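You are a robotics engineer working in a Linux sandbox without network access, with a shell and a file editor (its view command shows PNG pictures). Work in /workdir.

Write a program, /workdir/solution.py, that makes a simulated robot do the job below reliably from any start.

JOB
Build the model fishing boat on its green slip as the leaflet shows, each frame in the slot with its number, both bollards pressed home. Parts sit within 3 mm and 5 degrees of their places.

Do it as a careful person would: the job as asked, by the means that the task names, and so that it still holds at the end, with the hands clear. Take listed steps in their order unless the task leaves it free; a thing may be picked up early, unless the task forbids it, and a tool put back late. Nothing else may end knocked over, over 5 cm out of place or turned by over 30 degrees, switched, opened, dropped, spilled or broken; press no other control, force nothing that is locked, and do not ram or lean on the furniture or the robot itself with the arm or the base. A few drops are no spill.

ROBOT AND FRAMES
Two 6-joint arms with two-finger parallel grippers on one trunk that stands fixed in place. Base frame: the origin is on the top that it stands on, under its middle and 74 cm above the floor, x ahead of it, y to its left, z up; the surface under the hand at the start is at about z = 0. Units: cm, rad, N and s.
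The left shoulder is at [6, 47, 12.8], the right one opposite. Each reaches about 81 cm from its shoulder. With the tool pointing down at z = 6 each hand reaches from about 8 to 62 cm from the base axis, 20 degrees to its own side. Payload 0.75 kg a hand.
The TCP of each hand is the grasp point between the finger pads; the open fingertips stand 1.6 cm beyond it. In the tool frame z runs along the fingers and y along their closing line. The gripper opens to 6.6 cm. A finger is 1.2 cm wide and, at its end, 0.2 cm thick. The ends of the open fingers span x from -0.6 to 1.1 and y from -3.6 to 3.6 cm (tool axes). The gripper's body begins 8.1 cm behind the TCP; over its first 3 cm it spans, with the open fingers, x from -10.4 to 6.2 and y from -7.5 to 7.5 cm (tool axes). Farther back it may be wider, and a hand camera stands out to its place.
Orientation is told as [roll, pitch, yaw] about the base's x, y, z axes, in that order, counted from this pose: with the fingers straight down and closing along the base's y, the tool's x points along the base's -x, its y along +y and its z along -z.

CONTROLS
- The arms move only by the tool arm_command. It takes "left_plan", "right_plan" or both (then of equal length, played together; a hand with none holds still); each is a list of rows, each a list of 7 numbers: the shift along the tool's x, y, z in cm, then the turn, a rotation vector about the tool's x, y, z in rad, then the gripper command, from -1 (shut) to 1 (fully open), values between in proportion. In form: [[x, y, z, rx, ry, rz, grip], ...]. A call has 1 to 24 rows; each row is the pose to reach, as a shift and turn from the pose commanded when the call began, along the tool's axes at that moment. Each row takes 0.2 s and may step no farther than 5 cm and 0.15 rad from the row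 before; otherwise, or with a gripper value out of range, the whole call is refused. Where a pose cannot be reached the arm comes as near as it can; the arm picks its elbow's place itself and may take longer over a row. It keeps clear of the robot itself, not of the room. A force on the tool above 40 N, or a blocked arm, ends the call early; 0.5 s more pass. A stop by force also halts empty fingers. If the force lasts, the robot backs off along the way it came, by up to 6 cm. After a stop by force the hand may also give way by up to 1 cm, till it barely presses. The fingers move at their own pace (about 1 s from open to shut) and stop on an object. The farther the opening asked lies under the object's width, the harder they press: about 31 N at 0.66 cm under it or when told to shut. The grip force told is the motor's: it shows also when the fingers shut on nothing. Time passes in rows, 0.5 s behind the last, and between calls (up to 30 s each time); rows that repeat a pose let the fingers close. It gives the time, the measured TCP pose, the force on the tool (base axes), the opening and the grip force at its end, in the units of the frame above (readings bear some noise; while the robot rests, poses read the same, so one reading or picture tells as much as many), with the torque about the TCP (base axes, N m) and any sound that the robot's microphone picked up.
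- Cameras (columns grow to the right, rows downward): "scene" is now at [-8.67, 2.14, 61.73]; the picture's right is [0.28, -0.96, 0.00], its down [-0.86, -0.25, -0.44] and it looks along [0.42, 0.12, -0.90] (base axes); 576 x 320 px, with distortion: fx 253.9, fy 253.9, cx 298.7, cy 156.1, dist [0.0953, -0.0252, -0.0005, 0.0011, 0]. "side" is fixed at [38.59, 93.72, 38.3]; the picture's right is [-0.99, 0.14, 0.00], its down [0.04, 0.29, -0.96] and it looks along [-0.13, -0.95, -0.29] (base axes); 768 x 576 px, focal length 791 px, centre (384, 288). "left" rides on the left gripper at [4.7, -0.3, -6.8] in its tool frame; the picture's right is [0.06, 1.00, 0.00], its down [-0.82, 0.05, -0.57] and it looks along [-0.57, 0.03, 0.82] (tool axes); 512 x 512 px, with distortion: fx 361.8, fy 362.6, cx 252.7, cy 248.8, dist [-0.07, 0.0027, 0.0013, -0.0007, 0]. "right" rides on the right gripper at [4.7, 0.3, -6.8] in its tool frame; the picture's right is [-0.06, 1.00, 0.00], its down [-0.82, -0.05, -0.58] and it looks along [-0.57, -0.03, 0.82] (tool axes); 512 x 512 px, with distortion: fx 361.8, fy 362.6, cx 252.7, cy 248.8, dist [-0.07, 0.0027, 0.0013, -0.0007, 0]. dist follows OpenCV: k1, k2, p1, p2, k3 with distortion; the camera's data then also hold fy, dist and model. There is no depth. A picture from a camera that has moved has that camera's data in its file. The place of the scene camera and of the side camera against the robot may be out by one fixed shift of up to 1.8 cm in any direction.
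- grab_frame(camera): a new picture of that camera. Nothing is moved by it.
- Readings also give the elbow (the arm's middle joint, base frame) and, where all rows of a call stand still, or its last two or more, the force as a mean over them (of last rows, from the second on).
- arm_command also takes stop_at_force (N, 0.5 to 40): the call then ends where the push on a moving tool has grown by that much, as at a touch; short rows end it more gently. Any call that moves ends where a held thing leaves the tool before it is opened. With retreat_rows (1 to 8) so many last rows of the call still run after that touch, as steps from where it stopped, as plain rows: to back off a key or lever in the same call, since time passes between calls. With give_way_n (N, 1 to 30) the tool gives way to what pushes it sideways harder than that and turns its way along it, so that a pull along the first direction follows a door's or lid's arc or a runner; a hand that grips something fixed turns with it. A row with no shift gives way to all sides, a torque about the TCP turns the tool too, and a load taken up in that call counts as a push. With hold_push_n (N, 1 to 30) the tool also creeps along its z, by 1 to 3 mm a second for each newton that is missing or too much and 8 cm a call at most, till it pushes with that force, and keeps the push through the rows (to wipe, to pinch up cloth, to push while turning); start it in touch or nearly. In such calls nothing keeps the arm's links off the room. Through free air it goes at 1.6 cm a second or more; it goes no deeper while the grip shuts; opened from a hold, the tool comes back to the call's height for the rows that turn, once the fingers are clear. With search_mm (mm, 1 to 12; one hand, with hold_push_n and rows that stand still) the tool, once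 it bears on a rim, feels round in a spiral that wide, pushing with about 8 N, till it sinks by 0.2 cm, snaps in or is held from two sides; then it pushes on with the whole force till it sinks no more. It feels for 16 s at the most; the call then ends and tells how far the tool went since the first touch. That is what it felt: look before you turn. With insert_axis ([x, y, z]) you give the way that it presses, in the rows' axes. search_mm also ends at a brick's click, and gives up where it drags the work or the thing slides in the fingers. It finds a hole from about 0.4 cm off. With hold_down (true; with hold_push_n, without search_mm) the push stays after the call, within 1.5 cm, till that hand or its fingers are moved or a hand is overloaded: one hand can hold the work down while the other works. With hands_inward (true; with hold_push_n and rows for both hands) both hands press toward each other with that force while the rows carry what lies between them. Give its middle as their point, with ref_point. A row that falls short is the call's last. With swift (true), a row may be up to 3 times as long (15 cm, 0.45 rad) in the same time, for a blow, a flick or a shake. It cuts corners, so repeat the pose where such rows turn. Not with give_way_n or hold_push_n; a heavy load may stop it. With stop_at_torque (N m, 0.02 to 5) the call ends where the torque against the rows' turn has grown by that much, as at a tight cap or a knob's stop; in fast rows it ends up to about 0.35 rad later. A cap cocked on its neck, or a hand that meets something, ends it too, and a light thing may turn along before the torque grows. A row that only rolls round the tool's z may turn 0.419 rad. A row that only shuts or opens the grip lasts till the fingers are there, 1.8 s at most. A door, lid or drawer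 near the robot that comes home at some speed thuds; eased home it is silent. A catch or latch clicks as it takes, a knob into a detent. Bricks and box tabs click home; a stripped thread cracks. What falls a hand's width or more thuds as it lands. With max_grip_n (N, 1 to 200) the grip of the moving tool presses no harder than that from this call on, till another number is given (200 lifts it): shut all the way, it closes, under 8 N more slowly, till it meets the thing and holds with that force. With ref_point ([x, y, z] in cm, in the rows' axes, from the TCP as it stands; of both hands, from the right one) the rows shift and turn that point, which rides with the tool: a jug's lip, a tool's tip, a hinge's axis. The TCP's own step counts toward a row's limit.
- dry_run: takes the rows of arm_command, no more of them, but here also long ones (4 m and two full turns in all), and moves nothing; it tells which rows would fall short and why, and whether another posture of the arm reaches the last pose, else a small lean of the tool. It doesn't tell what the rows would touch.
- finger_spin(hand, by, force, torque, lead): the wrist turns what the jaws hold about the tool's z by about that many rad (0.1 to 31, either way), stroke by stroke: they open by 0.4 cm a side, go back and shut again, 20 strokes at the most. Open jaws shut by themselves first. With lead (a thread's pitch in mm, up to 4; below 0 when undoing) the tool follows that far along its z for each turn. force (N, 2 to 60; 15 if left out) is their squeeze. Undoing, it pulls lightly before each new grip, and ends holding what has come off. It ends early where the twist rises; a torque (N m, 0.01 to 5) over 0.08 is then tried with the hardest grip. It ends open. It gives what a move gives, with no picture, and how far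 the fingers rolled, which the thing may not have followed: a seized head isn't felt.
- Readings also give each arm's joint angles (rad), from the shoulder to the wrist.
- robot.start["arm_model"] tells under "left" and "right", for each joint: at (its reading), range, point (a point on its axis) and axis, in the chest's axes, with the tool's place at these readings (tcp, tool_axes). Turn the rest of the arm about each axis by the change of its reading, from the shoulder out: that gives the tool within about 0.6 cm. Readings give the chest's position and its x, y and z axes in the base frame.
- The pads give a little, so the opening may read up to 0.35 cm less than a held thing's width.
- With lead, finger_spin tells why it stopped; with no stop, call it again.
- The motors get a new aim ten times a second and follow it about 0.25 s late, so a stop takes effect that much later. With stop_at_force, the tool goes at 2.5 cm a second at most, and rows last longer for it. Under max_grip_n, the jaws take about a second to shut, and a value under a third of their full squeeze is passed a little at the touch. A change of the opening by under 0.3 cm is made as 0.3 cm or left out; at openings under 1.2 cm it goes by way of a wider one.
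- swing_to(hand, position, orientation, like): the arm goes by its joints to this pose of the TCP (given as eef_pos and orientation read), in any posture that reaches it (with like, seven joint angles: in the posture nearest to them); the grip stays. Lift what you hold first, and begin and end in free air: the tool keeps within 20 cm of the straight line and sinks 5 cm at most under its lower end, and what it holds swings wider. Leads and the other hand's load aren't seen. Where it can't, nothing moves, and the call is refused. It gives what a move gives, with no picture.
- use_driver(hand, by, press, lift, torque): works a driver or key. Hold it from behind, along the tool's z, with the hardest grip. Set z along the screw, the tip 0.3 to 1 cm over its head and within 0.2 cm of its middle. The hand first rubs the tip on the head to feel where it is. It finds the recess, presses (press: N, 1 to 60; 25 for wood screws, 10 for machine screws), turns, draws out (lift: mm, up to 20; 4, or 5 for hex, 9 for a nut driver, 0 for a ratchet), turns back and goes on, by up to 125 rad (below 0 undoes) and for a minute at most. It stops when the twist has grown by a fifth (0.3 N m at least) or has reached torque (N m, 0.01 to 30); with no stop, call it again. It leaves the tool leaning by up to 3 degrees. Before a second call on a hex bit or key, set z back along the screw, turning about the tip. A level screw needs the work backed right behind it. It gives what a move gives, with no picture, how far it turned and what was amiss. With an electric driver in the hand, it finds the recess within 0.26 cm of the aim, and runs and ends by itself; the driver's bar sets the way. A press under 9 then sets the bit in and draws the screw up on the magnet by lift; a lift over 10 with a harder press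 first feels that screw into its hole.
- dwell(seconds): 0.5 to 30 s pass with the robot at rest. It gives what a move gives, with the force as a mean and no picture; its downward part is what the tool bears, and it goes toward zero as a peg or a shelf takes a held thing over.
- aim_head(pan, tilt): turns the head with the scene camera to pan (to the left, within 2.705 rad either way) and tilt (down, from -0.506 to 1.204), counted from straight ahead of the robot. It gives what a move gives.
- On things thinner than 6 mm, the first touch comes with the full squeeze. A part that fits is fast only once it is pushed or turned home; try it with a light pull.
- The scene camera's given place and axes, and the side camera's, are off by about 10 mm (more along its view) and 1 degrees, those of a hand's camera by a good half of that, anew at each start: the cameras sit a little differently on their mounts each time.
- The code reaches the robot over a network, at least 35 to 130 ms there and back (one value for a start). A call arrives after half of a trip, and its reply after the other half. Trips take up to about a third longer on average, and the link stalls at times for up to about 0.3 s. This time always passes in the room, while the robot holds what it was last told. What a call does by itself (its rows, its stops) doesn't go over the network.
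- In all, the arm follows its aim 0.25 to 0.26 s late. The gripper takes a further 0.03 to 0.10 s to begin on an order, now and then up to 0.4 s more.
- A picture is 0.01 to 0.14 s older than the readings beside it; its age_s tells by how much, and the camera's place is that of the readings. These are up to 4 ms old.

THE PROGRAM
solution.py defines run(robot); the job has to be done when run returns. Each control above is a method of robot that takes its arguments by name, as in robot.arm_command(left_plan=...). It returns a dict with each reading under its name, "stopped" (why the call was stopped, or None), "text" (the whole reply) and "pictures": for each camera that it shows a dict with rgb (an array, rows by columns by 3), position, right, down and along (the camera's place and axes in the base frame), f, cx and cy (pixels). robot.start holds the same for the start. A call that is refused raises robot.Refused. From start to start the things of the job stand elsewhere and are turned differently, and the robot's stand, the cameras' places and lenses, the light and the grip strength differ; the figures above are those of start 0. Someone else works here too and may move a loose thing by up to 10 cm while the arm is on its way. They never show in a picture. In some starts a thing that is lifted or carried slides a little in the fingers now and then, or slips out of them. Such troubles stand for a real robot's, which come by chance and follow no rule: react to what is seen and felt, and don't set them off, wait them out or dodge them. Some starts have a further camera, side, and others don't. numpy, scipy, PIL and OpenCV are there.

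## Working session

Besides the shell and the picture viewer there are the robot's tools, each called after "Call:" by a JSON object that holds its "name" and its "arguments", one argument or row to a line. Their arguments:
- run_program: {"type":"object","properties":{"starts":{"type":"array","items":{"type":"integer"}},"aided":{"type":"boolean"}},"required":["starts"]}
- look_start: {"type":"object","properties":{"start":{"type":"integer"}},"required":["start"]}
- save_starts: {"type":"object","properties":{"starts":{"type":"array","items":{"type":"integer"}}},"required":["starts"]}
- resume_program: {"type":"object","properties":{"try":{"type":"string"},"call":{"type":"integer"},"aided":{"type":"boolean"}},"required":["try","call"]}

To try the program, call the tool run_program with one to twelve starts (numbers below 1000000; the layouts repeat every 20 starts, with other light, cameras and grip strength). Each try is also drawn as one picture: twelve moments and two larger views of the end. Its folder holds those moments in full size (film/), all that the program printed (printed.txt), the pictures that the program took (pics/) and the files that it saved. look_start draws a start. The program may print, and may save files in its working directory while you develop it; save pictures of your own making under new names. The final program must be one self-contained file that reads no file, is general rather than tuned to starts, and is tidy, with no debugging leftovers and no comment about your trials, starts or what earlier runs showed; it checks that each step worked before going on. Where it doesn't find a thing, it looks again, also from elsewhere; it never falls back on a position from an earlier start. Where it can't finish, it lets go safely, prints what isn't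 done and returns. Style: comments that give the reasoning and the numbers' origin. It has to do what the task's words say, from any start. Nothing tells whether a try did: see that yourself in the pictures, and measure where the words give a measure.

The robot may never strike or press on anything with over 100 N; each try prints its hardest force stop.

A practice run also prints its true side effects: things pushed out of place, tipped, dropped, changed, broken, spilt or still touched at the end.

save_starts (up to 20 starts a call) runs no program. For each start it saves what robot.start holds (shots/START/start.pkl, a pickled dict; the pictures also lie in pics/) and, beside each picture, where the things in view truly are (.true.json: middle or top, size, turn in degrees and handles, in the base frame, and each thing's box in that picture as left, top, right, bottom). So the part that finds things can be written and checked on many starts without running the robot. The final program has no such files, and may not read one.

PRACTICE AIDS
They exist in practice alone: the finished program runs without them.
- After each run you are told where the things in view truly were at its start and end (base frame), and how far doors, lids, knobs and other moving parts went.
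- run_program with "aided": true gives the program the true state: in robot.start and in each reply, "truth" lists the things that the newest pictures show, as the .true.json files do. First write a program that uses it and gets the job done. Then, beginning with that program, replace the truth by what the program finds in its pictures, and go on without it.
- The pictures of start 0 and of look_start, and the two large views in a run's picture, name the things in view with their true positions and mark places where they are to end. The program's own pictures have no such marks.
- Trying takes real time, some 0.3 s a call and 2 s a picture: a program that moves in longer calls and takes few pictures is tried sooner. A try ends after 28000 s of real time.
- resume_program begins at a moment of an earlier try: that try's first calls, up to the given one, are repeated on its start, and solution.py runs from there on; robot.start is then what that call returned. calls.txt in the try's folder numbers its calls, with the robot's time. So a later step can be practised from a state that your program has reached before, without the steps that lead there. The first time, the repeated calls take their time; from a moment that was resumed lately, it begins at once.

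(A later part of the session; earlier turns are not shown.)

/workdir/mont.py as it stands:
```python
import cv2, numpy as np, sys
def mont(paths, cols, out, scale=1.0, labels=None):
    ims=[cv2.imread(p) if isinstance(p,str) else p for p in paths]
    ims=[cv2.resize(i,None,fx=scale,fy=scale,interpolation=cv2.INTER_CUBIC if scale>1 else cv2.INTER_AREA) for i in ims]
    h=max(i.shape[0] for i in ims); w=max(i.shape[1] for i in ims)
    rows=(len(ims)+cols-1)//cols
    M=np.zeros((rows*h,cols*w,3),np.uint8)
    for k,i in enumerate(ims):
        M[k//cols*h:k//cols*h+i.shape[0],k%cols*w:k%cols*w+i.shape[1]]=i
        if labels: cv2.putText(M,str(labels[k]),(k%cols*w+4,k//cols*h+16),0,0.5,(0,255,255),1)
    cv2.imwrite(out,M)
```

```bash
cd /workdir && sed -n 268,290p src/job.py && cat src/kit.py src/room.py
```

```text
        self.travel(hand, b.solve(hand, pose(3.5 * EZ) @ place @ grip))
        for height in (1.2, drop):
            self.look(hand)
            arm.slide(pose(height * EZ) @ place @ inv(b.value[name]), 0.5)
        self.release(hand, name, 'board')

    # Putting

    def best_seat(self, hand, name):
        """The turn of its seat in which a held part is best put down, or None if this grasp cannot do it."""
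        b = self.belief
        cost = self.seat_costs(hand, name, inv(b.value[name])[None], np.array([b.width[hand] - 0.3]))[:, 0]
        return turns(name)[cost.argmin()] if np.isfinite(cost.min()) else None

    def sway(self, name, belief):
        """How uncertain (cm) the places where a part meets its seat are, mainly sideways."""
        return max(np.linalg.norm(belief.doubt(name, JOINTS[name][0], end) * (1, 1, 0.3, 1, 1, 0))
                   for end in apply(belief.pose(name), ends(name)))

    def make_way(self, eye, name, way):
        """The free hand leaves if it is near these joint angles of the other arm."""
        if self.room(eye, [name], way).clearance(self.belief.angles(eye)[None], WIDEST, None, 3)[0] < 2.9:
            self.rest(eye)
from mesh import *

# ---- The kit ----
# All sizes were measured by fitting these shapes to hand-camera pictures of the kit (to about 0.02 cm).
# Places are in the board's frame: origin on the table under the slip's middle, x toward the leaflet, y aft.
# A part's origin is the middle of its underside, with its axes as it sits in the finished boat.

BOARD_TOP, BLOCK_TOP, KEEL_HEIGHT, FRAME_HEIGHT, DECK_THICK = 0.9, 4.7, 5.8, 5.2, 0.4
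FLATS = (((10.5, 0), (31.95, 83.95), BOARD_TOP), ((0, 0), (8.94, 35.92), 2.87))     # the board and the slip
TABS = ((-8.8, 2.0), (8.8, 3.0))                              # y and length
SLOT_Y = {n: -11.0 + 4.4 * (n - 1) for n in range(1, 7)}
RACK_ORDER = (1, 6, 4, 2, 5, 3)
NOTCH_X = 2.6
PAD_Y, SOCKET_Y = (-13.0, 14.0), {'tall mast': -9.2, 'short mast': 10.8}
PLINTH_Y, PEG_Y, COAMING_Y = 5.4, 0.2, -4.6
HOLDER_Y = {'tall mast': -22.5, 'short mast': -27.5, 'bollard 1': -32.5, 'bollard 2': -37.5}
MAST_LENGTH = {'tall mast': 12.5, 'short mast': 9.0}
# A frame's half width, and the power of the superellipse that its side follows from a flat foot up.
FRAME_SHAPE = {1: (2.69, 1.23), 2: (4.3, 1.7), 3: (5.1, 2.4), 4: (5.4, 3.2), 5: (4.9, 2.2), 6: (4.1, 1.5)}


def slip_mesh():
    """The green slip, which lies loose on the board, with the two blocks that take the keel's tabs."""
    middle, size, top = FLATS[1]
    m = Mesh().box(*middle, *size, BOARD_TOP, top, 'slip')
    for y, length in TABS:
        m.socket(0, y, rect(2.2, length + 1.41), rect(0.54, length + 0.05), top, BLOCK_TOP, 'block')
    return m


def board_mesh():
    """The board with its racks and holders."""
    middle, size, top = FLATS[0]
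    m = Mesh().box(*middle, *size, 0, top, 'board')
    for side in (-1, 1):
        for y, length in TABS:
            m.box(23.3 + side * 0.64, y, 0.69, length + 1, BOARD_TOP, 2.3, 'board')
        for k in range(6):
            m.box(-2.5 + 5.2 * k + side * 0.648, 33.5, 0.69, 4.39, BOARD_TOP, 2.3, 'board')
        for y in (20.8, 24.4):
            m.box(12.5 + side * 6.5, y, 0.8, 1.6, BOARD_TOP, 1.8, 'board')
        m.box(13.7, side * 8.5, 5.0, 0.8, BOARD_TOP, 1.8, 'board')
        m.box(11.5, -24.5 + side, 2.4, 0.78, BOARD_TOP, 1.5, 'board')
        m.box(20.5, -34.5 + side * 1.6, 3.2, 0.78, BOARD_TOP, 1.5, 'board')
    for name, y in HOLDER_Y.items():
        half, hole, top = (0.99, 0.445, 2.7) if name in MAST_LENGTH else (0.89, 0.34, 1.7)
        m.socket(2, y, square(half), circle(hole), BOARD_TOP, top, 'board')
    return m


def keel_mesh():
    top = KEEL_HEIGHT
    side = [(14, 0), (14, 3.2), (17, 4.6), (17, 6.95), (16.85, 7.15), (15.95, 7.15), (15.8, 6.95), (15.8, top)]
    for y in sorted(SLOT_Y.values(), reverse=True):
        side += [(y + a, z) for a, z in mirrored([(0.41, top), (0.275, top - 0.2), (0.275, 3.2)])]
    side += [(-15.8, top), (-15.8, 6.95), (-15.95, 7.15), (-17.05, 7.15), (-17.2, 6.95), (-17.06, 6.0),
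             (-16.37, 3.33), (-14.7, 0.87), (-12.2, 0)]
    for y, length in TABS:
        side += [(y - a, z) for a, z in mirrored([(length / 2, 0), (length / 2, -1.6)])]
    m = Mesh().prism(side, 0, -0.25, 0.25, 'ply').lead_in(0, 0.9, 0.5, 26.2, 0, 'ply')
    for y, length in TABS:
        m.lead_in(0, y, 0.5, length, -1.6, 'ply')
    for n, y in SLOT_Y.items():
        m.prism(circle(0.63) + (y, 1.8), 0, -0.26, 0.26, f'dot {n}')
    return m


def frame_mesh(n):
    width, power = FRAME_SHAPE[n]
    top, foot = FRAME_HEIGHT, 0.9
    half = [(0.26, 2.6), (0.26, 0.2), (0.4, 0)]
    half += [(foot + (width - foot) * (1 - (1 - z / top) ** power) ** (1 / power), z)
             for z in (0, 0.1, 0.4, 0.9, 1.6, 2.4, 3.3, 4.2, top)]
    if n > 1:
        half += [(NOTCH_X + a, z) for a, z in mirrored([(0.54, top), (0.43, top - 0.2), (0.43, 4.37)])]
    m = Mesh().prism(mirrored(half), 1, -0.25, 0.25, 'ply')
    return m.prism(circle(0.64) + (0, 3.9), 1, -0.26, 0.26, f'dot {n}')


def deck_mesh():
    half = [(0.283, -15.77), (0.283, -16.8), (0.72, -16.8), (3.1, -11), (4.6, -6.6), (5.4, -2.2), (5.6, 2.2),
            (5.2, 6.6), (4.4, 11), (3.7, 14), (2.7, 16.8), (0.283, 16.8), (0.283, 15.77)]
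    z = DECK_THICK
    m = Mesh().prism(mirrored(half), 2, 0, z, 'deck')
    for y in PAD_Y:
        m.socket(0, y, square(0.795), circle(0.31), z, 1.2, 'redwood')
    for y in SOCKET_Y.values():
        m.socket(0, y, circle(0.795), circle(0.4), z, 1.8, 'redwood')
    m.stack(0, PLINTH_Y, [(rect(4.12, 5.32), z), (rect(4.12, 5.32), 0.9), (rect(3.76, 4.96), 1.1)], 'redwood')
    m.turned(0, PEG_Y, [(0.485, z), (0.485, 1.5), (0.35, 1.7)], 'redwood')
    return m.socket(0, COAMING_Y, rect(3.99, 4.39), rect(3.2, 3.6), z, 1.7, 'redwood')


def wheelhouse_mesh():
    m = Mesh().socket(0, 0, rect(4.8, 6), rect(4.19, 5.39), 0, 4.2, 'white')
    for side in (-1, 1):
        for y in (-1.7, 0, 1.7):
            m.prism(rect(1.19, 1.09) + (y, 3.05), 0, side * 2.39, side * 2.41, 'glass')
        for x in (-1, 1):
            m.prism(rect(1.49, 1.09) + (x, 3.05), 1, side * 2.99, side * 3.01, 'glass')
    return m


def lid_mesh(plate, plug, paint):
    levels = [(rect(*plug) - 0.15 * np.sign(rect(1, 1)), 0), (rect(*plug), 0.2), (rect(*plug), 0.8)]
    return Mesh().box(0, 0, *plate, 0.8, 1.2, paint).stack(0, 0, levels, 'spar')


def mast_mesh(length, tip):
    profile = [(0.27, 0), (0.39, 0.2), (0.39, 0.6 * length),
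               (0.305, length - 1.58), (0.27, length - 0.1), (0.19, length)]
    return Mesh().turned(0, 0, profile, ['spar', 'spar', 'spar', tip, tip])


def finger_mesh(side):
    """A finger in the tool's frame with the gripper shut; each section is z, then x and y of its corners."""
    sections = [(1.6, -0.21, 0.78, 0.78, 0, 0.13), (-2.47, -1.7, 1.72, 1.59, 0.404, 1.94),
                (-3.46, -2.08, 2.2, 1.95, 0.513, 2.24), (-4.7, -2.55, 2.66, 2.71, 0.639, 2.32),
                (-5.4, -1.61, 1.83, 1.83, 0.6, 2.33), (-7.0, -1.61, 1.83, 1.83, 0.6, 2.33)]
    m = Mesh().loft([[(back, side * inner, z), (front, side * inner, z), (corner, side * outer, z),
                      (back, side * outer, z)] for z, back, front, corner, inner, outer in sections], 'robot')
    return m.box(0.1, side * 3.0, 3.8, 2.4, -7.0, -4.4, 'unknown', sure=False)


# The rest of an arm as boxes: the link that carries each (6 is the tool), its middle, size and pitch.
ARM_BOXES = [(6, (0.1, 0, -8.2), (4.6, 14.2, 3.0), 0), (6, (-0.4, 0, -12.8), (5.0, 4.4, 6.4), 0),
             (6, (5.2, 0, -7.8), (1.6, 1.6, 1.6), -0.6), (6, (-7.7, 0, -11.4), (4.8, 4.8, 3.0), 0.44),
             (6, (-4.2, 0, -12.4), (3.4, 2.4, 2.4), 0), (4, (0.3, 0, 2.2), (6.6, 5.4, 8.0), 0),
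             (3, (0, 0, -5.0), (4.4, 6.0, 12.0), 0), (2, (0, 0, 9.0), (5.0, 7.0, 24.0), 0),
             (1, (0, 0, 15.0), (8.0, 9.0, 32.0), 0)]


def box_mesh(size, paint, sure=False):
    return Mesh().box(0, 0, size[0], size[1], -size[2] / 2, size[2] / 2, paint, sure=sure).done()


def make_meshes():
    meshes = {'board': board_mesh(), 'slip': slip_mesh(), 'keel': keel_mesh(), 'deck': deck_mesh(),
              'wheelhouse': wheelhouse_mesh(),
              'hatch': lid_mesh((4.38, 4.78), (3.15, 3.55), 'hatch'),
              'roof': lid_mesh((5.4, 6.6), (4.14, 5.35), 'roof'),
              'funnel': Mesh().turned(0, 0, [(0.975, 0), (0.975, 4.62), (1, 4.63), (1, 5.7), (0.9, 5.8)],
                                      ['ochre', 'black', 'black', 'black']),
              'tall mast': mast_mesh(12.5, 'white'), 'short mast': mast_mesh(9.0, 'black'),
              'finger +': finger_mesh(1), 'finger -': finger_mesh(-1),
              'table': Mesh().box(9, -1.5, 84, 135, -1, 0, 'table', sure=False),
              'post': Mesh().turned(0, 0, [(7, 0), (7, 9), (3.5, 13), (3.5, 60)], 'unknown', sure=False),
              'foot': Mesh().turned(0, 0, [(10.5, 0), (10.5, 2), (7.5, 2.5), (7.5, 16)], 'unknown', sure=False),
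              # The leaflet leans back by 30 degrees; its foot varies by 2 cm, so its edges are not used.
              'leaflet': Mesh().prism([(28.5, 0), (44.5, 28), (48, 0)], 1, -20, 21, 'unknown', sure=False)}
    for n in SLOT_Y:
        meshes[f'frame {n}'] = frame_mesh(n)
    for n in (1, 2):
        meshes[f'stringer {n}'] = Mesh().box(0, 0, 0.8, 20.4, 0, 0.8, 'walnut')
        meshes[f'bollard {n}'] = Mesh().turned(0, 0, [(0.19, 0), (0.285, 0.18), (0.285, 0.69), (0.53, 0.69),
                                                      (0.53, 1.8), (0.67, 1.8), (0.67, 2.02), (0.5, 2.19)], 'black')
    return {name: mesh.done() for name, mesh in meshes.items()}


MESHES = make_meshes()
ARM_MESHES = [(link, box_mesh(size, 'robot'), pose(middle, rot(EY * pitch))) for link, middle, size, pitch in ARM_BOXES]

STAND = [('post', pose())] + [('foot', pose(SHOULDER[hand] * (1, 1, 0))) for hand in HANDS]     # in the base frame


def racked():
    """Where the board's racks, rests and holders keep the parts that have one."""
    across = rot(EZ * np.pi / 2)
    places = {'keel': pose((23.3, 0, 2.7)), 'deck': pose((13.7, 0, 1.8))}
    places.update({name: pose((2, HOLDER_Y[name], BOARD_TOP)) for name in MAST_LENGTH})
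    places.update({f'frame {n}': pose((-2.5 + 5.2 * k, 33.5, BOARD_TOP), across) for k, n in enumerate(RACK_ORDER)})
    places.update({f'stringer {n}': pose((12.5, y, 1.8), across) for n, y in ((1, 20.8), (2, 24.4))})
    return places
from scipy.spatial import cKDTree
from find import *

# ---- Keeping clear ----
# The things in the room are clouds of points, the moving arm and its load are balls.

FINE, COARSE = 0.25, 0.9
LEVER = np.array([45, 45, 35, 15, 20, 10])           # about how far (cm) a radian of each joint moves the hand

# The arms stay within these bounds in x and y: 3 cm short of the two walls that the table stands against, short of
# the things on the next bench, and not far behind the robot.
NEAREST, FARTHEST = np.array([-48, -66]), np.array([48, 74])
LEAFLET = Mesh().prism([(27.3, 0), (43, 29), (50, 0)], 1, -24, 24, 'unknown').done()       # at its nearest
# The robot halts a hand that comes within about 1 cm of a shoulder, so those count as 1.5 cm thicker than they are.
SHOULDER_GUARD = Mesh().turned(0, 0, [(9, 5), (9, 17)], 'unknown').done()


def finger_balls():
    """Balls (x, y, z, radius) that fill the finger on the tool's +y side, with the gripper shut."""
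    corners = MESHES['finger +'].V[:-8].reshape(-1, 4, 3)[::-1]
    balls, z = [], 1.5
    while z > -7:
        back, front, inner, outer = (np.interp(z, corners[:, 0, 2], corners[:, k, axis])
                                     for k, axis in ((0, 0), (1, 0), (0, 1), (2, 1)))
        r = max((outer - inner) / 2, 0.1)
        balls += [(x, (inner + outer) / 2, z, 1.1 * r) for x in np.linspace(back + 0.8 * r, front - 0.8 * r, 4)]
        z -= max(1.4 * r, 0.3)
    return np.array(balls)


def arm_balls():
    """For each link, balls that fill its boxes, with 0.5 cm to spare because those are known only roughly."""
    balls = {}
    for link, middle, size, pitch in ARM_BOXES[:-1]:
        count = np.round(np.array(size) / min(size)).astype(int)
        cells = (np.indices(count).reshape(3, -1).T + 0.5) / count - 0.5
        centres = apply(pose(middle, rot(EY * pitch)), cells * size)
        balls.setdefault(link, []).append(np.insert(centres, 3, 0.43 * np.linalg.norm(size / count) + 0.5, axis=1))
    return {link: np.concatenate(rows) for link, rows in balls.items()}


FINGER_BALLS, ARM_BALLS = finger_balls(), arm_balls()


def jaw_balls(opening):
    one = FINGER_BALLS + (0, opening / 2, 0, 0)
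    return np.vstack([one, one * (1, -1, 1, 1)])


def gap(tree, centres, radii, cap):
    """The least gap, up to cap, between each of many sets of balls and a cloud, the table or the room's bounds."""
    d = tree.query(centres, eps=0.05, distance_upper_bound=cap + radii.max())[0]
    inside = np.minimum(centres[..., :2] - NEAREST, FARTHEST - centres[..., :2]).min(-1)
    return (np.minimum(np.minimum(d, inside), centres[..., 2]) - radii).min(-1).clip(max=cap)


def between(a, b, step=1.0):
    """Joint angles from a to b, so close that the hand moves about one step (cm) from each to the next."""
    return np.linspace(a, b, int(np.linalg.norm((b - a) * LEVER) / step) + 2)


class Room:
    """What one arm has to keep clear of: the board, the given parts, the robot's stand and perhaps the other arm."""

    def __init__(self, belief, hand, parts, partner=()):
        """parts are pairs of a name and a pose, partner pairs of the other arm's joint angles and its opening."""
        self.hand, self.stand, self.rng = hand, belief.value['stand'], belief.rng
        small = [(MESHES['board'], np.eye(4))] + [(MESHES[name], T) for name, T in parts]
        large = [(LEAFLET, np.eye(4))] + [(MESHES[name], self.stand @ T) for name, T in STAND]
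        large += [(SHOULDER_GUARD, self.stand @ T) for name, T in STAND if name == 'foot']
        for q, opening in partner:
            frames = self.stand @ np.array(links(other(hand), q))
            small += [(MESHES['finger ' + side], frames[6] @ pose((0, y * opening, 0)))
                      for side, y in zip('+-', (0.5, -0.5))]
            large += [(mesh, frames[link] @ T) for link, mesh, T in ARM_MESHES]
        self.fine, self.coarse = (
            cKDTree(np.concatenate([apply(T, cloud(mesh, spacing)) for mesh, T in small]
                                   + [apply(T, cloud(mesh, COARSE)) for mesh, T in large]), 32, False, False, False)
            for spacing in (FINE, COARSE))

    def gaps(self, q, opening, load, cap, fine):
        """How far (cm, up to cap) each link, the fingers and the load are from everything, at each row of joint angles.

        load is a held part's name and its pose in the tool's frame."""
        frames = [self.stand @ T for T in links(self.hand, q)]
        gaps = [gap(self.coarse, apply(frames[link], balls[:, :3]), balls[:, 3], cap)
                for link, balls in ARM_BALLS.items()]
        # A wrist that is bent far brings the hand's body against the forearm, which is 3.5 cm in radius.
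        outer = ARM_BALLS[6][np.hypot(*ARM_BALLS[6].T[:2]) > 5]
        body = apply(inv(frames[3]) @ frames[6], outer[:, :3])
        body[..., 2] = body[..., 2].clip(0)
        gaps.append(3 * (np.linalg.norm(body, axis=-1) - outer[:, 3] - 3.5).min(-1))
        pieces = [jaw_balls(opening)]
        if load:
            pieces.append(np.insert(apply(load[1], cloud(MESHES[load[0]], COARSE)), 3, 0.2, axis=1))
        todo = np.min(gaps, 0) > -1.5
        tree = self.fine if fine else self.coarse
        for balls in pieces:
            gaps.append(np.zeros(todo.shape))
            gaps[-1][todo] = gap(tree, apply(frames[6][todo], balls[:, :3]), balls[:, 3], cap)
        return np.stack(gaps, -1)

    def clearance(self, q, opening, load=None, cap=0.8):
        return self.gaps(q, opening, load, cap, cap < 1).min(-1)

    def route(self, a, b, opening, load=None, margin=2.0):
        """Corners of a way from a to b in joint space, or None. Two trees grow from the ends till they meet.

        The moving arm trails and sags by about 1 cm, hence the margin. A piece of it that has less room at one end
        must gain room steadily on its way from there."""
        ends = np.array([a, b])
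        tight = self.gaps(ends, opening, load, margin, True) - 0.2
        least_slack, gain = min(slack(ends).min(), 0.05) - 0.01, 0.2

        def free(p, q):
            """The points of the straight way from p toward q, up to the first that is too close."""
            way = between(p, q)
            gone = np.linalg.norm((way[:, None] - ends) * LEVER, axis=2, keepdims=True)
            need = (tight + gain * gone).min(1).clip(max=margin - 0.01)
            close = (self.gaps(way, opening, load, margin, True) < need).any(1)
            bad = np.flatnonzero(close | (slack(way) < least_slack))
            return (way[:max(bad[0] - 1, 1)], False) if len(bad) else (way, True)

        if free(a, b)[1]:
            return [a, b]
        trees = [[[a]], [[b]]]
        for attempt in range(200):
            gain = np.interp(attempt, (30, 150), (0.2, 0.03))
            mine, theirs = trees[attempt % 2], trees[1 - attempt % 2]
            # Most obstacles are passed by going up and drawing the arm in, so the trees grow that way at first.
            T = fk(self.hand, ends[attempt % 2] + (ends[1 - attempt % 2] - ends[attempt % 2]) * self.rng.random() ** 4
                   * (attempt > 3))
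            T[2, 3] += self.rng.uniform(4, 9 + attempt / 3)
            goal = ik(self.hand, T) + self.rng.standard_normal(6) * min(attempt / 100, 0.6)
            goal = goal.clip(LOWEST + 0.05, HIGHEST - 0.05)
            for tree in (mine, theirs):
                branch = min(tree, key=lambda way: np.linalg.norm((way[-1] - goal) * LEVER))
                way, through = free(branch[-1], goal)
                goal = way[-1]
                tree.append(branch + [goal])
            if through:
                corners = trees[0][-1] + trees[1][-1][-2::-1]
                for pull in (1, 0.5, 1, 0.5, 0.25):
                    for k in range(len(corners) - 2, 0, -1):
                        q = corners[k] + pull * ((corners[k - 1] + corners[k + 1]) / 2 - corners[k])
                        if free(corners[k - 1], q)[1] and free(q, corners[k + 1])[1]:
                            corners[k:k + 1] = [q] * (pull < 1)
                return corners
        return None
```

```bash
cd /workdir && cat src/grasp.py src/dev.py full.py x2.py q3.py; cat runs/039_start147/printed.txt | head -60; cat runs/039_start157/printed.txt | head -30
```

```text
from scipy.spatial.distance import cdist
from arm import *

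# ---- Where the parts go, and how they can be held ----

# Each part in the leaflet's order: what it sits on, its place there, and at what heights above that it has to slip in.
# A frame's own slot goes over the keel first, and halfway down it enters the keel's slot.
JOINTS = {'keel': ('slip', (0, 0, BLOCK_TOP + 0.2), (1.6,)),
          **{f'frame {n}': ('keel', (0, y, KEEL_HEIGHT - FRAME_HEIGHT), (5.2, 2.6)) for n, y in SLOT_Y.items()},
          'stringer 1': ('keel', (-NOTCH_X, 2.2, KEEL_HEIGHT - 0.82), (0.82,)),
          'stringer 2': ('keel', (NOTCH_X, 2.2, KEEL_HEIGHT - 0.82), (0.82,)),
          'deck': ('keel', (0, 0, KEEL_HEIGHT), (1.35,)),
          'wheelhouse': ('deck', (0, PLINTH_Y, DECK_THICK), (0.7,)),
          'hatch': ('deck', (0, COAMING_Y, 0.9), (0.8,)),
          'funnel': ('deck', (0, PEG_Y, DECK_THICK), (1.3,)),
          'roof': ('wheelhouse', (0, 0, 3.4), (0.8,)),
          **{f'bollard {n}': ('deck', (0, y, 0.51), (0.69,)) for n, y in enumerate(PAD_Y, 1)},
          **{name: ('deck', (0, y, DECK_THICK), (1.4,)) for name, y in SOCKET_Y.items()}}
AROUND = np.arange(24) * np.pi / 12


def turns(name):
    """The turns about its upright that leave a part the same."""
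    angles = AROUND if is_round(name) else (0,) if name in ('keel', 'deck') else (0, np.pi)
    return np.array([pose(R=rot(EZ * angle)) for angle in angles])


def pinches(name):
    """Where a part can be pinched: the point, the closing line, the width, how far the tips go past it, a cost.

    The costly ones are for a part that lies flat, upside down or hemmed in."""
    if name == 'keel':
        return [((0, y, 3.9), EX, 0.5, 0, abs(y) / 4) for y in (-4.4, 0, 4.4)] + [((0, 0, 2.8), EZ, 5.9, 0, 3)]
    if kind(name) == 'frame':
        return ([((x, 0, 3.8), EY, 0.5, 0, 0) for x in (-1.4, 1.4)]
                + [((x, 0, 2.6), EZ, 5.2, 0, 3) for x in (-0.65, 0.65)])
    if kind(name) == 'stringer':
        return [((0, y, 0.3), EX, 0.8, 0, abs(y) / 4) for y in (-2.2, 0, 2.2)]
    if name == 'deck':
        return [((0, COAMING_Y, 1.0), EY, 4.39, 0, 0), ((0, COAMING_Y, 1.0), EX, 3.99, 0, 2)]
    if name == 'wheelhouse':
        return [((0, 0, 2.6), EX, 4.8, 0, 0), ((0, 0, 2.1), EY, 6.0, -0.6, 3)]
    if name == 'roof':
        return [((0, 0, 1.0), EX, 5.4, 0.4, 0), ((0, 0, 0.5), EX, 4.12, 0, 3)]
    if name == 'hatch':
        return [((0, 0, 1.0), EX, 4.4, 0.4, 0), ((0, 0, 1.0), EY, 4.8, 0.4, 0), ((0, 0, 0.5), EX, 3.12, 0, 3)]
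    ways = {'funnel': [(3.0, 1.95, 0.6, 0.2), (3.8, 1.95, 0.6, 0), (4.8, 1.95, 0.6, 0.2), (1.2, 1.95, 0.6, 2)],
            'bollard': [(1.9, 1.34, 0.38, 0), (1.9, 1.34, 0.25, 0.7), (1.2, 1.06, 0.3, 2)],
            'mast': [(3.5, 0.78, 0.7, 0.4), (5.2, 0.78, 0.7, 0), (7.2, 0.7, 0.7, 0.6), (4.5, 0.78, 0.1, 2)]}[kind(name)]
    return ([((0, 0, height), rot(EZ * angle) @ EX, *way) for height, *way in ways for angle in AROUND[:12]]
            + [((0, 0, 1.1), EZ, 2.19, 0.25, 3)] * (kind(name) == 'bollard'))


BACK = pose((0, 0, -3.0))           # the fingers come in along their length from this far
SPARE = 1.2                         # and are open this much wider than the part
LENS = (4.7, 0, -6.8)               # the hand's camera in the tool's frame


@lru_cache(maxsize=None)
def grasps(name):
    """All ways to hold a part: the tool's poses in its frame, the widths and the costs."""
    rows = []
    tree = cKDTree(cloud(MESHES[name], FINE))
    for point, closing, width, depth, cost in pinches(name):
        across = np.cross(closing, EX) if abs(closing[2]) > 0.5 else -EZ
        R = [axes(rot(closing * angle) @ across, sense * closing) for angle in AROUND for sense in (1, -1)]
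        G = np.array([pose(point + r @ (EZ * depth - TIP), r) for r in R])
        # A bollard lies so low that a leaning finger gets at it only with its lower corner.
        if kind(name) == 'bollard' and depth < 0.3:
            G = np.concatenate([G @ pose(EX * aside) for aside in (-0.25, 0.25)])
        balls = np.vstack([jaw_balls(width + 0.5), jaw_balls(width + 0.5) - (0, 0, 1.5, 0), ARM_BALLS[6]])
        clear = (tree.query(apply(G, balls[:, :3]), distance_upper_bound=4)[0] - balls[:, 3]).min(1) > 0
        # A mast that points at the lens fills the picture and shows nothing of how it leans.
        rows += [(g, width, cost + max(6 - tree.query(apply(g, LENS))[0], 0)) for g in G[clear]]
    return tuple(np.array(column) for column in zip(*rows))


def twins(name):
    """For each grasp of a round part, the first one that is the same but for a turn about the part's axis."""
    _, first, back = np.unique(grasps(name)[0][:, 2].round(2) + 0.0, axis=0, return_index=True, return_inverse=True)
    return first[back]


def layable(name, wanted):
    """Which grasps can lay a part down so that it can then be taken by one of the wanted grasps."""
    lying = np.array([rest @ turn for rest in resting(name) for turn in turns(name)])
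    up = (lying[:, None] @ grasps(name)[0])[..., 2, :3]
    from_above = (up[..., 2] < -0.6) & (np.abs(up[..., 1]) < 0.3)
    return from_above[(from_above & wanted).any(1)].any(0)


def ease(belief, room, tools, widths, rise, least):
    """A cost for each of many poses in which the tool takes or leaves a part; infinite where it cannot.

    The open fingers must come in from behind and the shut ones go up by rise, with the least gap to all else."""
    hand = room.hand
    q = belief.solve(hand, np.stack([tools, tools @ BACK, pose(rise) @ tools, tools @ pose(BACK[:3, 3] / 2)], 1))
    free = slack(q - belief.value[hand + ' offset']).min(1)
    cost = np.full(len(tools), np.inf)
    sensible = (free > 0.04) & (np.ptp(q, axis=1).max(1) < 0.7) & (tools[:, 2, 2] < 0.3)
    for width in np.unique(widths):
        k = np.flatnonzero((widths == width) & sensible)
        if len(k):
            left = room.clearance(q[k], min(width + SPARE, WIDEST)).min(1)
            cost[k] = np.where(left > least, 0.15 / left.clip(0.1) + 30 * (0.1 - left).clip(0) + 0.1 / free[k], np.inf)
    return cost + 0.5 * np.arccos(-tools[:, 2, 2].clip(-1, 1)) ** 2


def hand_balls(opening):
    return np.vstack([jaw_balls(opening), ARM_BALLS[6], ARM_BALLS[4] - (0, 0, HAND, 0)])


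def crowding(giver, width, takers, widths, least):
    """A cost for each of many second hands on a part that one hand holds; infinite where they are not least apart."""
    mine = hand_balls(width + SPARE)
    centres = apply(giver, mine[:, :3])
    apart = np.zeros(len(takers))
    for k, (G, other_width) in enumerate(zip(takers, widths)):
        theirs = hand_balls(other_width + SPARE)
        apart[k] = (cdist(centres, apply(G, theirs[:, :3])) - mine[:, 3:] - theirs[:, 3]).min()
    # The arms come from opposite sides, so the tools should make a wide angle.
    return np.where(apart > least, 1 / apart.clip(least) + 2 * (takers[:, :3, 2] @ giver[:3, 2]).clip(0), np.inf)
import os
os.environ['OMP_NUM_THREADS']='1'; os.environ['OPENBLAS_NUM_THREADS']='1'
import sys,pickle,time
sys.path.insert(0,'/workdir/src'); sys.path.insert(0,'/workdir')
from job import *
from dv import overlay
import arm as _arm
def _setstate(b,st):
    b.__dict__.update(st); b.holder={k:v or 'board' for k,v in b.holder.items()}
    if 'fast' not in st and 'keel' in b.holder:
        b.fast=set(); b.fasten('slip','board',np.eye(4),.005,.0005); b.jog(.2)
Belief.__setstate__=_setstate
class Spy:
    """counts calls, so that a run can be resumed"""
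    def __init__(s,robot): s._r=robot; s.n=0; s.start=robot.start; s.Refused=robot.Refused
    def __getattr__(s,k):
        f=getattr(s._r,k)
        def g(**kw):
            s.n+=1; return f(**kw)
        return g
class Dev(Builder):
    def __init__(s,robot):
        super().__init__(Spy(robot)); s.k=0; s.tag=''; os.makedirs('o',exist_ok=True)
    def shoot(s,hand):
        b=s.belief; reply=s.robot.grab_frame(camera=hand); before=b.copy(); data=reply['pictures'][hand]; s.lens[hand]=Picture(data)
        sup=b.see(s.lens[hand],hand)
        S=b.view(s.lens[hand],hand).sample(4); fo,w=match(*edge_profiles(s.lens[hand],S,4),np.zeros(len(S['P'])),1.); im=overlay(s.lens[hand],S,fo,w/(1+fo**2)); cv2.putText(im,f'{s.k} {hand} {s.tag}',(8,28),0,.9,(0,255,255),2); cv2.imwrite(f'o/{s.k:03d}.jpg',im)
        if hasattr(before,'seen'): del before.seen
        pickle.dump((dict(data),hand,before),open(f'o/{s.k:03d}.pkl','wb'))
        A=pose([0,0,10]); d=difference(before.camera(hand)@A,b.camera(hand)@A)
        print(f'  [{s.k} {hand[0]} {s.tag}] jump %.1f'%(np.linalg.norm(d[:3])*10),' '.join('%s:%.2f/%d'%(n,x,c) for n,(x,c) in sup.items() if (x<.55 and c>15 and n not in b.fast) or b.holder.get(n) in HANDS or n=='boat'))
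        s.k+=1; return sup
    def survey(s):
        super().survey(); print('BEGUN %.0f'%time.process_time(),s.belief.value['stand'][:2,3].round(1)); s.save('found')
    def persist(s,name):
        s.tag=name; ok=super().persist(name); print('DONE' if ok else 'FAILED',name,np.round(s.misfit(name),2) if name in s.belief.holder else '','cpu %.0f'%time.process_time(),flush=True); s.save(name.replace(' ','')); s.tag=''; return ok
    def recover(s,name):
        s.nrec=getattr(s,'nrec',0)+1; print('RECOVER',name); s.save('trouble%d'%s.nrec); return super().recover(name)
    def save(s,name):
        r=s.robot
        st={k:v for k,v in s.__dict__.items() if k not in('robot','arms')}
        pickle.dump((st,{h:{k:v for k,v in a.__dict__.items() if k not in('robot','belief')} for h,a in s.arms.items()},r.n),open(f'ck_{name}.pkl','wb')); print('CHECKPOINT',name,'call',r.n,flush=True)
    @classmethod
    def restore(cls,robot,path):
        s=cls.__new__(cls); s.last={}; s.done=[]; s.whim=0; s.unseen=[]; st,arms,n=pickle.load(open(path,'rb')); s.__dict__.update(st); s.robot=Spy(robot); s.robot.n=n; s.arms={}
        for h in HANDS:
            a=Arm.__new__(Arm); a.pull=np.zeros(6); a.__dict__.update(arms[h]); a.robot=s.robot; a.belief=s.belief; s.arms[h]=a
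        if 'unseen' not in st:
            for n in s.done: s.fasten(n)
        os.makedirs('o',exist_ok=True); return s
def show(s,name,views):
    """holds a part up to the other camera; views are (point, direction of sight, distance) in the part's frame"""
    b=s.belief; h=b.holder[name]; e=other(h); s.arms[e].jaws(WIDEST); tag=s.tag; s.tag='show '+name
    for P,v,d in views:
        for up in (EZ,-EZ,EX,EY,-EX,-EY):
            if abs(unit(v)@up)>.9: continue
            C=pose(np.array(P)-unit(v)*d,axes(v,up)); G=C@inv(b.value[e+' mount'])
            if not np.isfinite(crowding(inv(b.value[name]),b.width[h],np.array([G]),[5.4],.8)[0]): continue
            try:
                if not s.offer(h,name,G): continue
                s.travel(e,b.solve(e,b.pose(name)@G)); s.look(e); print('SHOWN',name,s.k-1); break
            except Trouble as x: print('show',x)
    s.tag=tag
VIEWS=dict(frame=[((0,0,2.4),EY,14),((0,0,1.5),(0,-1,.8),13)],stringer=[((0,8,0),(1,0,.1),12),((0,-8,0),(.5,.5,1),12)],deck=[((0,-9,0),(.2,0,1),20),((0,12,0),(1,0,.3),14)],
 wheelhouse=[((0,0,0),(.3,.2,1),13),((0,0,1),(0,1,.05),14)],hatch=[((0,0,0),(.5,.3,1),12),((0,0,.5),(0,1,0),13),((0,0,.5),(1,0,0),13)],roof=[((0,0,0),(.5,.3,1),13),((0,0,.5),(0,1,0),14)],
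 funnel=[((0,0,0),(.3,.2,1),11),((0,0,1),(1,0,0),11)],bollard=[((0,0,.6),(1,0,0),10.5),((0,0,.6),(0,1,0),10.5)],mast=[((0,0,1),(1,0,0),11),((0,0,1),(0,1,0),11)])
_push=Arm.push
def push(a,point,force):
    _push(a,point,force)
    if a.reply[a.hand+'_contact_force'][2]>26:
        r=a.robot.grab_frame(camera=other(a.hand))['pictures'][other(a.hand)]; cv2.imwrite('o/press%d.jpg'%a.robot.n,r['rgb'][...,::-1])
        t=a.belief.copy(); t.loosen('keel',(.05,.1,.1),(.04,.02,.005),t.pose('keel')@pose((0,np.sign(point[1])*10.5,0))); sup=t.fit(Picture(r),other(a.hand))
        print('      pitch',fmt(difference(a.belief.pose('keel'),t.pose('keel'))),np.round(sup.get('boat',0),2),a.robot.n)
Arm.push=push
class Show(Dev):
    def best_seat(s,hand,name):
        if name not in s.__dict__.setdefault('shown',[]): s.shown.append(name); show(s,name,VIEWS[kind(name)])
        return super().best_seat(hand,name)
import sys; sys.path.insert(0,'/workdir/src')
from dev import *
def run(robot):
  try:
    s=Dev(robot)
    try: s.build()
    except s.mishaps as e: print('GIVE UP',e)
    s.stand_down(); print('NOT DONE',[n for n in JOINTS if n not in s.done])
  except Exception:
    import traceback; traceback.print_exc(file=sys.stdout)
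  finally: print(' '*3200)
import sys; sys.path.insert(0,'/workdir/src')
from dev import *
def run(robot):
  try:
    s=Dev.restore(robot,'/workdir/runs/029_start101/ck_trouble1.pkl'); b=s.belief
    name,hand,eye='keel','right','left'; arm=s.arms[hand]; rim=1.6; s.tag=name; log=[]; rng=np.random.default_rng(0)
    def rec(tag,h=hand):
        a=s.arms[h]; r=s.robot.dwell(seconds=0.5); a.note(r); log.append((tag,h,a.aim.copy(),b.q[h].copy(),r[h+'_contact_force'],r[h+'_moment']))
    place=lambda h: s.seat(name)@pose((0,0,h))
    tool=lambda h: place(h)@inv(b.value[name])
    rec('free')
    for k in range(12):
        arm.slide(pose(rng.uniform((-1,-1,0),(1,1,2)))@tool(3)); rec('free')
    arm.slide(pose((.55,0,0))@tool(2.0),0.3); arm.lower(b.pose(name)[:3,3],1.4); rec('contact'); base=arm.aim.copy()
    for k in range(24):
        arm.play([base+rng.uniform(-1,1,6)*(0.008,0.008,0.01,0.02,0.02,0.03)]*2); rec('contact')
    arm.slide(tool(3),0.3,False); s.look(hand); s.look(eye)
    for k in range(3):
        arm.slide(pose((.1*k,0.1,0))@tool(2.0),0.3); rec('before')
        ax=(fk(hand,arm.aim)[:3,:3].T@-EZ).tolist()
        r=s.robot.arm_command(right_plan=[[0,0,0,0,0,0,-1]]*2,hold_push_n=4,search_mm=3,insert_axis=ax); arm.note(r)
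        print('RES text',r['stopped'],[l for l in r['text'].split('\n') if not l.startswith(('left','right','chest','head'))], r[hand+'_contact_force'], set(r)-set(robot.start))
        arm.aim=b.q[hand].copy(); rec('after'); rec('after'); s.look(eye); print('RES',fmt(difference(place(0),b.pose(name))))
        arm.slide(tool(3),0.3,False); rec('lifted'); arm.swing(arm.aim); rec('swung'); s.look(eye)
    s.rest(eye)
    for k in range(14):
        s.travel(eye,s.vantages(eye,np.tile((8,20,3),(500,1)),(15,35),(30,90))[0]); rec('free',eye)
        a=s.arms[eye]; a.play([a.aim+rng.uniform(-1,1,6)*0.02]*2); rec('free',eye)
    pickle.dump(log,open('log.pkl','wb'))
  except Exception:
    import traceback; traceback.print_exc(file=sys.stdout)
  finally: print(' '*3200)
import sys; sys.path.insert(0,'/workdir/src')
from dev import *
class R:
    start=None; Refused=Exception
for ck in ['038_start123/ck_trouble2','038_start123/ck_trouble3','038_start132/ck_trouble1','038_start125/ck_trouble1']:
    s=Dev.restore(R(),f'runs/{ck}.pkl'); b=s.belief
    print(ck,b.pose('bollard 2').round(2)[:3,2:].T.tolist(),'shoulder',apply(b.value['stand'],SHOULDER['right']).round(1))
    for hi in (3.0,):
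        HIGHEST[2]=hi
        try: 
            h,G,w=s.plan('bollard 2'); print(hi,b.solve(h,b.pose('bollard 2')@G).round(2))
        except Trouble as e: print(hi,e)
tall mast: it is not where it was
tall mast: the left arm stopped short: stopped in row 6 (left hand): the force on the tool passed its limit at 41 N (the readings are from after the stop); the commanded pose is now the measured one
tall mast: the left arm stopped short: stopped in row 3 (left hand): the force on the tool passed its limit at 40 N (the readings are from after the stop); the commanded pose is now the measured one
tall mast: the left arm stopped short: stopped in row 6 (left hand): the force on the tool passed its limit at 41 N (the readings are from after the stop); the commanded pose is now the measured one
tall mast: the left arm stopped short: stopped in row 6 (left hand): the force on the tool passed its limit at 40 N (the readings are from after the stop); the commanded pose is now the measured one
tall mast: the left arm stopped short: stopped in row 5 (left hand): the force on the tool passed its limit at 42 N (the readings are from after the stop); the commanded pose is now the measured one
tall mast: the left arm stopped short: stopped in row 6 (left hand): the force on the tool passed its limit at 40 N (the readings are from after the stop); the commanded pose is now the measured one
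tall mast: the left arm stopped short: stopped in row 6 (left hand): the force on the tool passed its limit at 40 N (the readings are from after the stop); the commanded pose is now the measured one
tall mast: the left arm stopped short: stopped in row 6 (left hand): the force on the tool passed its limit at 40 N (the readings are from after the stop); the commanded pose is now the measured one
wheelhouse: it is nowhere to be seen
wheelhouse: it is nowhere to be seen
wheelhouse: it is nowhere to be seen
wheelhouse: it is nowhere to be seen
wheelhouse: it is nowhere to be seen
wheelhouse: it is nowhere to be seen
wheelhouse: it is nowhere to be seen
wheelhouse: it is nowhere to be seen
wheelhouse: it is nowhere to be seen
Not done: wheelhouse, roof, tall mast
keel: the left arm stopped short: stopped in row 8 (left hand): the held thing left the tool; the commanded pose is now the measured one
The keel has left the fingers.
keel: it is nowhere to be seen
keel: it is nowhere to be seen
keel: it is nowhere to be seen
keel: it is nowhere to be seen
keel: it is nowhere to be seen
keel: it is nowhere to be seen
keel: it is nowhere to be seen
keel: it is nowhere to be seen
Not done: keel, frame 1, frame 2, frame 3, frame 4, frame 5, frame 6, stringer 1, stringer 2, deck, wheelhouse, hatch, funnel, roof, bollard 1, bollard 2, tall mast, short mast
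```

```bash
cd /workdir && grep -l "left the tool\|has left the fingers" runs/*/printed.txt | while read f; do echo "== $f"; grep -n "left the tool\|has left the fingers\|^found\|^FAILED\|NOT DONE\|Not done\|boat is built" $f | cut -c1-170 | awk '/left the tool|has left the fingers/{p=3} p>0{print; p--} /NOT DONE|Not done|built/{print}' | head -12; done
```

```text
== runs/038_start123/printed.txt
409:deck: the right arm stopped short: stopped in row 4 (right hand): the held thing left the tool; the commanded pose is now the measured one
412:The deck has left the fingers.
431:found deck 1.56 [13.8 -0.5  2.7] [0.01 0.   1.  ]
753:NOT DONE []
753:NOT DONE []
== runs/039_start157/printed.txt
1:keel: the left arm stopped short: stopped in row 8 (left hand): the held thing left the tool; the commanded pose is now the measured one
2:The keel has left the fingers.
11:Not done: keel, frame 1, frame 2, frame 3, frame 4, frame 5, frame 6, stringer 1, stringer 2, deck, wheelhouse, hatch, funnel, roof, bollard 1, bollard 2, tall mast, s
11:Not done: keel, frame 1, frame 2, frame 3, frame 4, frame 5, frame 6, stringer 1, stringer 2, deck, wheelhouse, hatch, funnel, roof, bollard 1, bollard 2, tall mast, s
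```

```bash
cd /workdir && for f in runs/039_*/printed.txt; do echo "== $f"; cut -c1-150 $f | uniq -c | head -5; done; ls runs/039_start147 | head -20; grep -c "deck: it does not go in" runs/03[5-8]_*/printed.txt | grep -v ":0"
```

```text
== runs/039_start140/printed.txt
      1 keel: it is not where it was
      1 deck: it does not go in
      1 The boat is built.
== runs/039_start142/printed.txt
      1 frame 6: it is not where it was
      1 The boat is built.
== runs/039_start143/printed.txt
      1 The boat is built.
== runs/039_start144/printed.txt
      1 The boat is built.
== runs/039_start147/printed.txt
      1 tall mast: it is not where it was
      1 tall mast: the left arm stopped short: stopped in row 6 (left hand): the force on the tool passed its limit at 41 N (the readings are from after the s
      1 tall mast: the left arm stopped short: stopped in row 3 (left hand): the force on the tool passed its limit at 40 N (the readings are from after the s
      1 tall mast: the left arm stopped short: stopped in row 6 (left hand): the force on the tool passed its limit at 41 N (the readings are from after the s
      1 tall mast: the left arm stopped short: stopped in row 6 (left hand): the force on the tool passed its limit at 40 N (the readings are from after the s
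== runs/039_start148/printed.txt
      1 bollard 2: it does not go home
      1 short mast: it does not go down
      1 The boat is built.
== runs/039_start151/printed.txt
      1 deck: it does not go in
      1 The boat is built.
== runs/039_start152/printed.txt
      1 tall mast: it has turned in the fingers
      1 The boat is built.
== runs/039_start153/printed.txt
      2 deck: it does not go in
      1 The boat is built.
== runs/039_start154/printed.txt
      1 The boat is built.
== runs/039_start156/printed.txt
      1 hatch: it does not go down
      1 The boat is built.
== runs/039_start157/printed.txt
      1 keel: the left arm stopped short: stopped in row 8 (left hand): the held thing left the tool; the commanded pose is now the measured one
      1 The keel has left the fingers.
      8 keel: it is nowhere to be seen
      1 Not done: keel, frame 1, frame 2, frame 3, frame 4, frame 5, frame 6, stringer 1, stringer 2, deck, wheelhouse, hatch, funnel, roof, bollard 1, bollar
calls.txt
film
film.png
pics
printed.txt
solution.py
```

```bash
cd /workdir && diff src_038/job.py src/job.py | head -120; for r in 033 034 035 036 037 038; do for f in runs/${r}_*/printed.txt; do n=$(awk '/^plan deck/{p=1} /^DONE deck|^FAILED deck/{p=0} p&&/sink/{c++} END{print c+0}' $f); echo -n "$(basename $(dirname $f)):$n "; done; echo; done
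```

```text
85c85
<     def costs(self, hand, name, places, G, widths, rise):
---
>     def costs(self, hand, name, places, G, widths, rise, least=0.1):
90c90
<         cost = ease(self.belief, self.room(hand, [name], []), tools, np.tile(widths, len(places)), rise)
---
>         cost = ease(self.belief, self.room(hand, [name], []), tools, np.tile(widths, len(places)), rise, least)
116,119c116,119
<         put = self.put_costs(name)
<         # A part that is hemmed in is taken with the fingers barely open.
<         for narrower in (0, 0.7):
<             take = {hand: self.costs(hand, name, [self.belief.pose(name)], G, widths - narrower, self.lift(name))[0] + extra
---
>         put, place = self.put_costs(name), self.belief.pose(name)
>         # A part that is hemmed in is taken with the fingers barely open; if need be, they brush what it lies against.
>         for narrower, least in ((0, 0.1), (0.7, 0.1), (0.7, -0.12)):
>             take = {hand: self.costs(hand, name, [place], G, widths - narrower, self.lift(name), least)[0] + extra
155c155,156
<         gaps = np.array([min(room.clearance(b.solve(hand, tools), width + spare).min(), spare / 3, 0.4) for spare in spares])
---
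>         gaps = np.array([min(room.clearance(b.solve(hand, tools), width + spare).min(), spare / 3, 0.4)
>                          for spare in spares])
229c230,231
<         ways = np.array([rest @ turn for rest in resting(name) for turn in turns(name)] + [grounded(mesh, -grip[:3, 2])])
---
>         ways = np.array([rest @ turn for rest in resting(name) for turn in turns(name)]
>                         + [grounded(mesh, -grip[:3, 2])])
241c243,244
<         free = (room.coarse.query(points + 2 * EZ, distance_upper_bound=2)[0].min(1) > 1.9) & (np.ptp(floor(points[..., :2]), axis=1) == 0)
---
>         free = np.ptp(floor(points[..., :2]), axis=1) == 0
>         free &= room.coarse.query(points + 2 * EZ, distance_upper_bound=2)[0].min(1) > 1.9
246,247c249,250
<         costs = np.array([self.costs(hand, name, pose((drop + 0.1) * EZ) @ places, grip[None], np.array([b.width[hand]]),
<                                      3.5 * EZ)[:, 0] + 8 * drop for drop in drops])
---
>         costs = np.array([self.costs(hand, name, pose((drop + 0.1) * EZ) @ places, grip[None],
>                                      np.array([b.width[hand]]), 3.5 * EZ)[:, 0] + 8 * drop for drop in drops])
259c262,263
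<                 onward = np.minimum(onward, (self.costs(taker, name, places[best], G[k], widths[k], 3.5 * EZ) + (put + extra)[k]).min(1))
---
>                 take = self.costs(taker, name, places[best], G[k], widths[k], 3.5 * EZ)
>                 onward = np.minimum(onward, (take + (put + extra)[k]).min(1))
289c293
<         """The free hand looks at a part, clear of the other arm's way, till the part's place against its seat is sure."""
---
>         """The free hand looks at a part, clear of the other arm's way, till its place against its seat is sure."""
333c337,339
<             return off(place(0))[1]
---
>             aside, height = off(place(0))
>             # A part that has sunk beside its seat counts as held up.
>             return height if aside < 0.6 else max(height, rims[0])
378,379c384,385
<                 # Feeling round takes 8 N, and the long deck turns in the fingers at half of that.
<                 if height > rim - 0.3 and name != 'deck':
---
>                 # Feeling round takes 8 N: the long deck would turn in the fingers, a bollard slide off its small pad.
>                 if height > rim - 0.3 and kind(name) not in ('deck', 'bollard'):
487c493,494
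<             for T in [pose(self.lift(name)) @ b.tool(hand)] if name else [b.tool(hand) @ BACK, pose(3 * EZ) @ b.tool(hand)]:
---
>             tool = b.tool(hand)
>             for T in [pose(self.lift(name)) @ tool] if name else [tool @ BACK, pose(3 * EZ) @ tool]:
033_*: 
034_*: 
035_*: 
036_*: 
037_start102:2 
038_start121:2 038_start122:6 038_start123:3 038_start125:2 038_start126:3 038_start128:2 038_start129:2 038_start130:3 038_start132:2 038_start135:2 038_start138:2 038_start139:3 awk: fatal: cannot open file `runs/033_*/printed.txt' for reading: No such file or directory
awk: fatal: cannot open file `runs/034_*/printed.txt' for reading: No such file or directory
awk: fatal: cannot open file `runs/035_*/printed.txt' for reading: No such file or directory
awk: fatal: cannot open file `runs/036_*/printed.txt' for reading: No such file or directory
```

```bash
cd /workdir && cat pm.py; head -c 1500 runs/039_start153/calls.txt; wc -l runs/039_start*/calls.txt; ls runs/039_start153/pics | head
```

```text
"""pm.py RUN START lo hi cols scale [step]: montage of a run's pictures by call number"""
import sys,glob,os,re
from mont import mont
run,st,lo,hi,cols,scale=sys.argv[1:7]; step=int(sys.argv[7]) if len(sys.argv)>7 else 1
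fs=sorted((int(re.match(r'\d+',os.path.basename(f)).group()),f) for f in glob.glob(f'runs/{run}_start{st}/pics/*.png'))
fs=[(n,f) for n,f in fs if int(lo)<=n<=int(hi)][::step]
print([n for n,f in fs]); mont([f for n,f in fs],int(cols),'v/a.png',float(scale),[os.path.basename(f)[:-4] for n,f in fs])
1 1.9 s swing_to
2 3.9 s swing_to
3 5.0 s aim_head
4 5.2 s grab_frame
5 11.5 s arm_command
6 11.6 s grab_frame
7 16.3 s arm_command
8 16.4 s grab_frame
9 20.6 s arm_command
10 20.8 s grab_frame
11 25.0 s arm_command
12 25.2 s grab_frame
13 29.6 s arm_command
14 34.9 s arm_command
15 35.0 s grab_frame
16 38.7 s arm_command
17 38.9 s grab_frame
18 42.5 s arm_command
19 42.7 s grab_frame
20 48.8 s arm_command
21 51.9 s arm_command
22 52.0 s grab_frame
23 64.2 s arm_command
24 65.4 s arm_command
25 65.5 s grab_frame
26 70.8 s arm_command
27 70.9 s grab_frame
28 76.4 s arm_command
29 76.5 s grab_frame
30 82.3 s arm_command
31 82.5 s grab_frame
32 86.1 s arm_command
33 86.2 s grab_frame
34 91.0 s arm_command
35 91.1 s grab_frame
36 98.5 s arm_command
37 98.6 s grab_frame
38 105.7 s arm_command
39 106.6 s arm_command
40 106.7 s grab_frame
41 110.3 s arm_command
42 110.5 s grab_frame
43 118.7 s arm_command
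44 120.3 s arm_command
45 120.5 s grab_frame
46 129.7 s arm_command
47 132.2 s arm_command
48 132.3 s grab_frame
49 139.7 s arm_command
50 139.8 s grab_frame
51 145.8 s arm_command
52 146.0 s grab_frame
53 151.3 s arm_command
54 151.4 s grab_frame
55 155.1 s arm_command
56 155.2 s grab_frame
57 158.8 s arm_command
58 159.0 s grab_frame
59 163.9 s arm_command
60 164.0 s grab_frame
61 170.2 s arm_command
62 170.3 s grab_frame
63 175.9 s arm_command
64 177.5 s arm_command
65 182.6 s arm_command
66 182.7 s grab_frame
67 184.7 s arm_command
68 184.9 s grab_frame
69 186.5 s arm_command
7  1270 runs/039_start140/calls.txt
  1207 runs/039_start142/calls.txt
  1032 runs/039_start143/calls.txt
  1071 runs/039_start144/calls.txt
  1999 runs/039_start147/calls.txt
  1279 runs/039_start148/calls.txt
  1229 runs/039_start151/calls.txt
  1230 runs/039_start152/calls.txt
  1392 runs/039_start153/calls.txt
  1039 runs/039_start154/calls.txt
  1090 runs/039_start156/calls.txt
  1004 runs/039_start157/calls.txt
 14842 total
000_left.json
000_left.png
000_right.json
000_right.png
000_scene.json
000_scene.png
000_side.json
000_side.png
005_scene.json
005_scene.png
```

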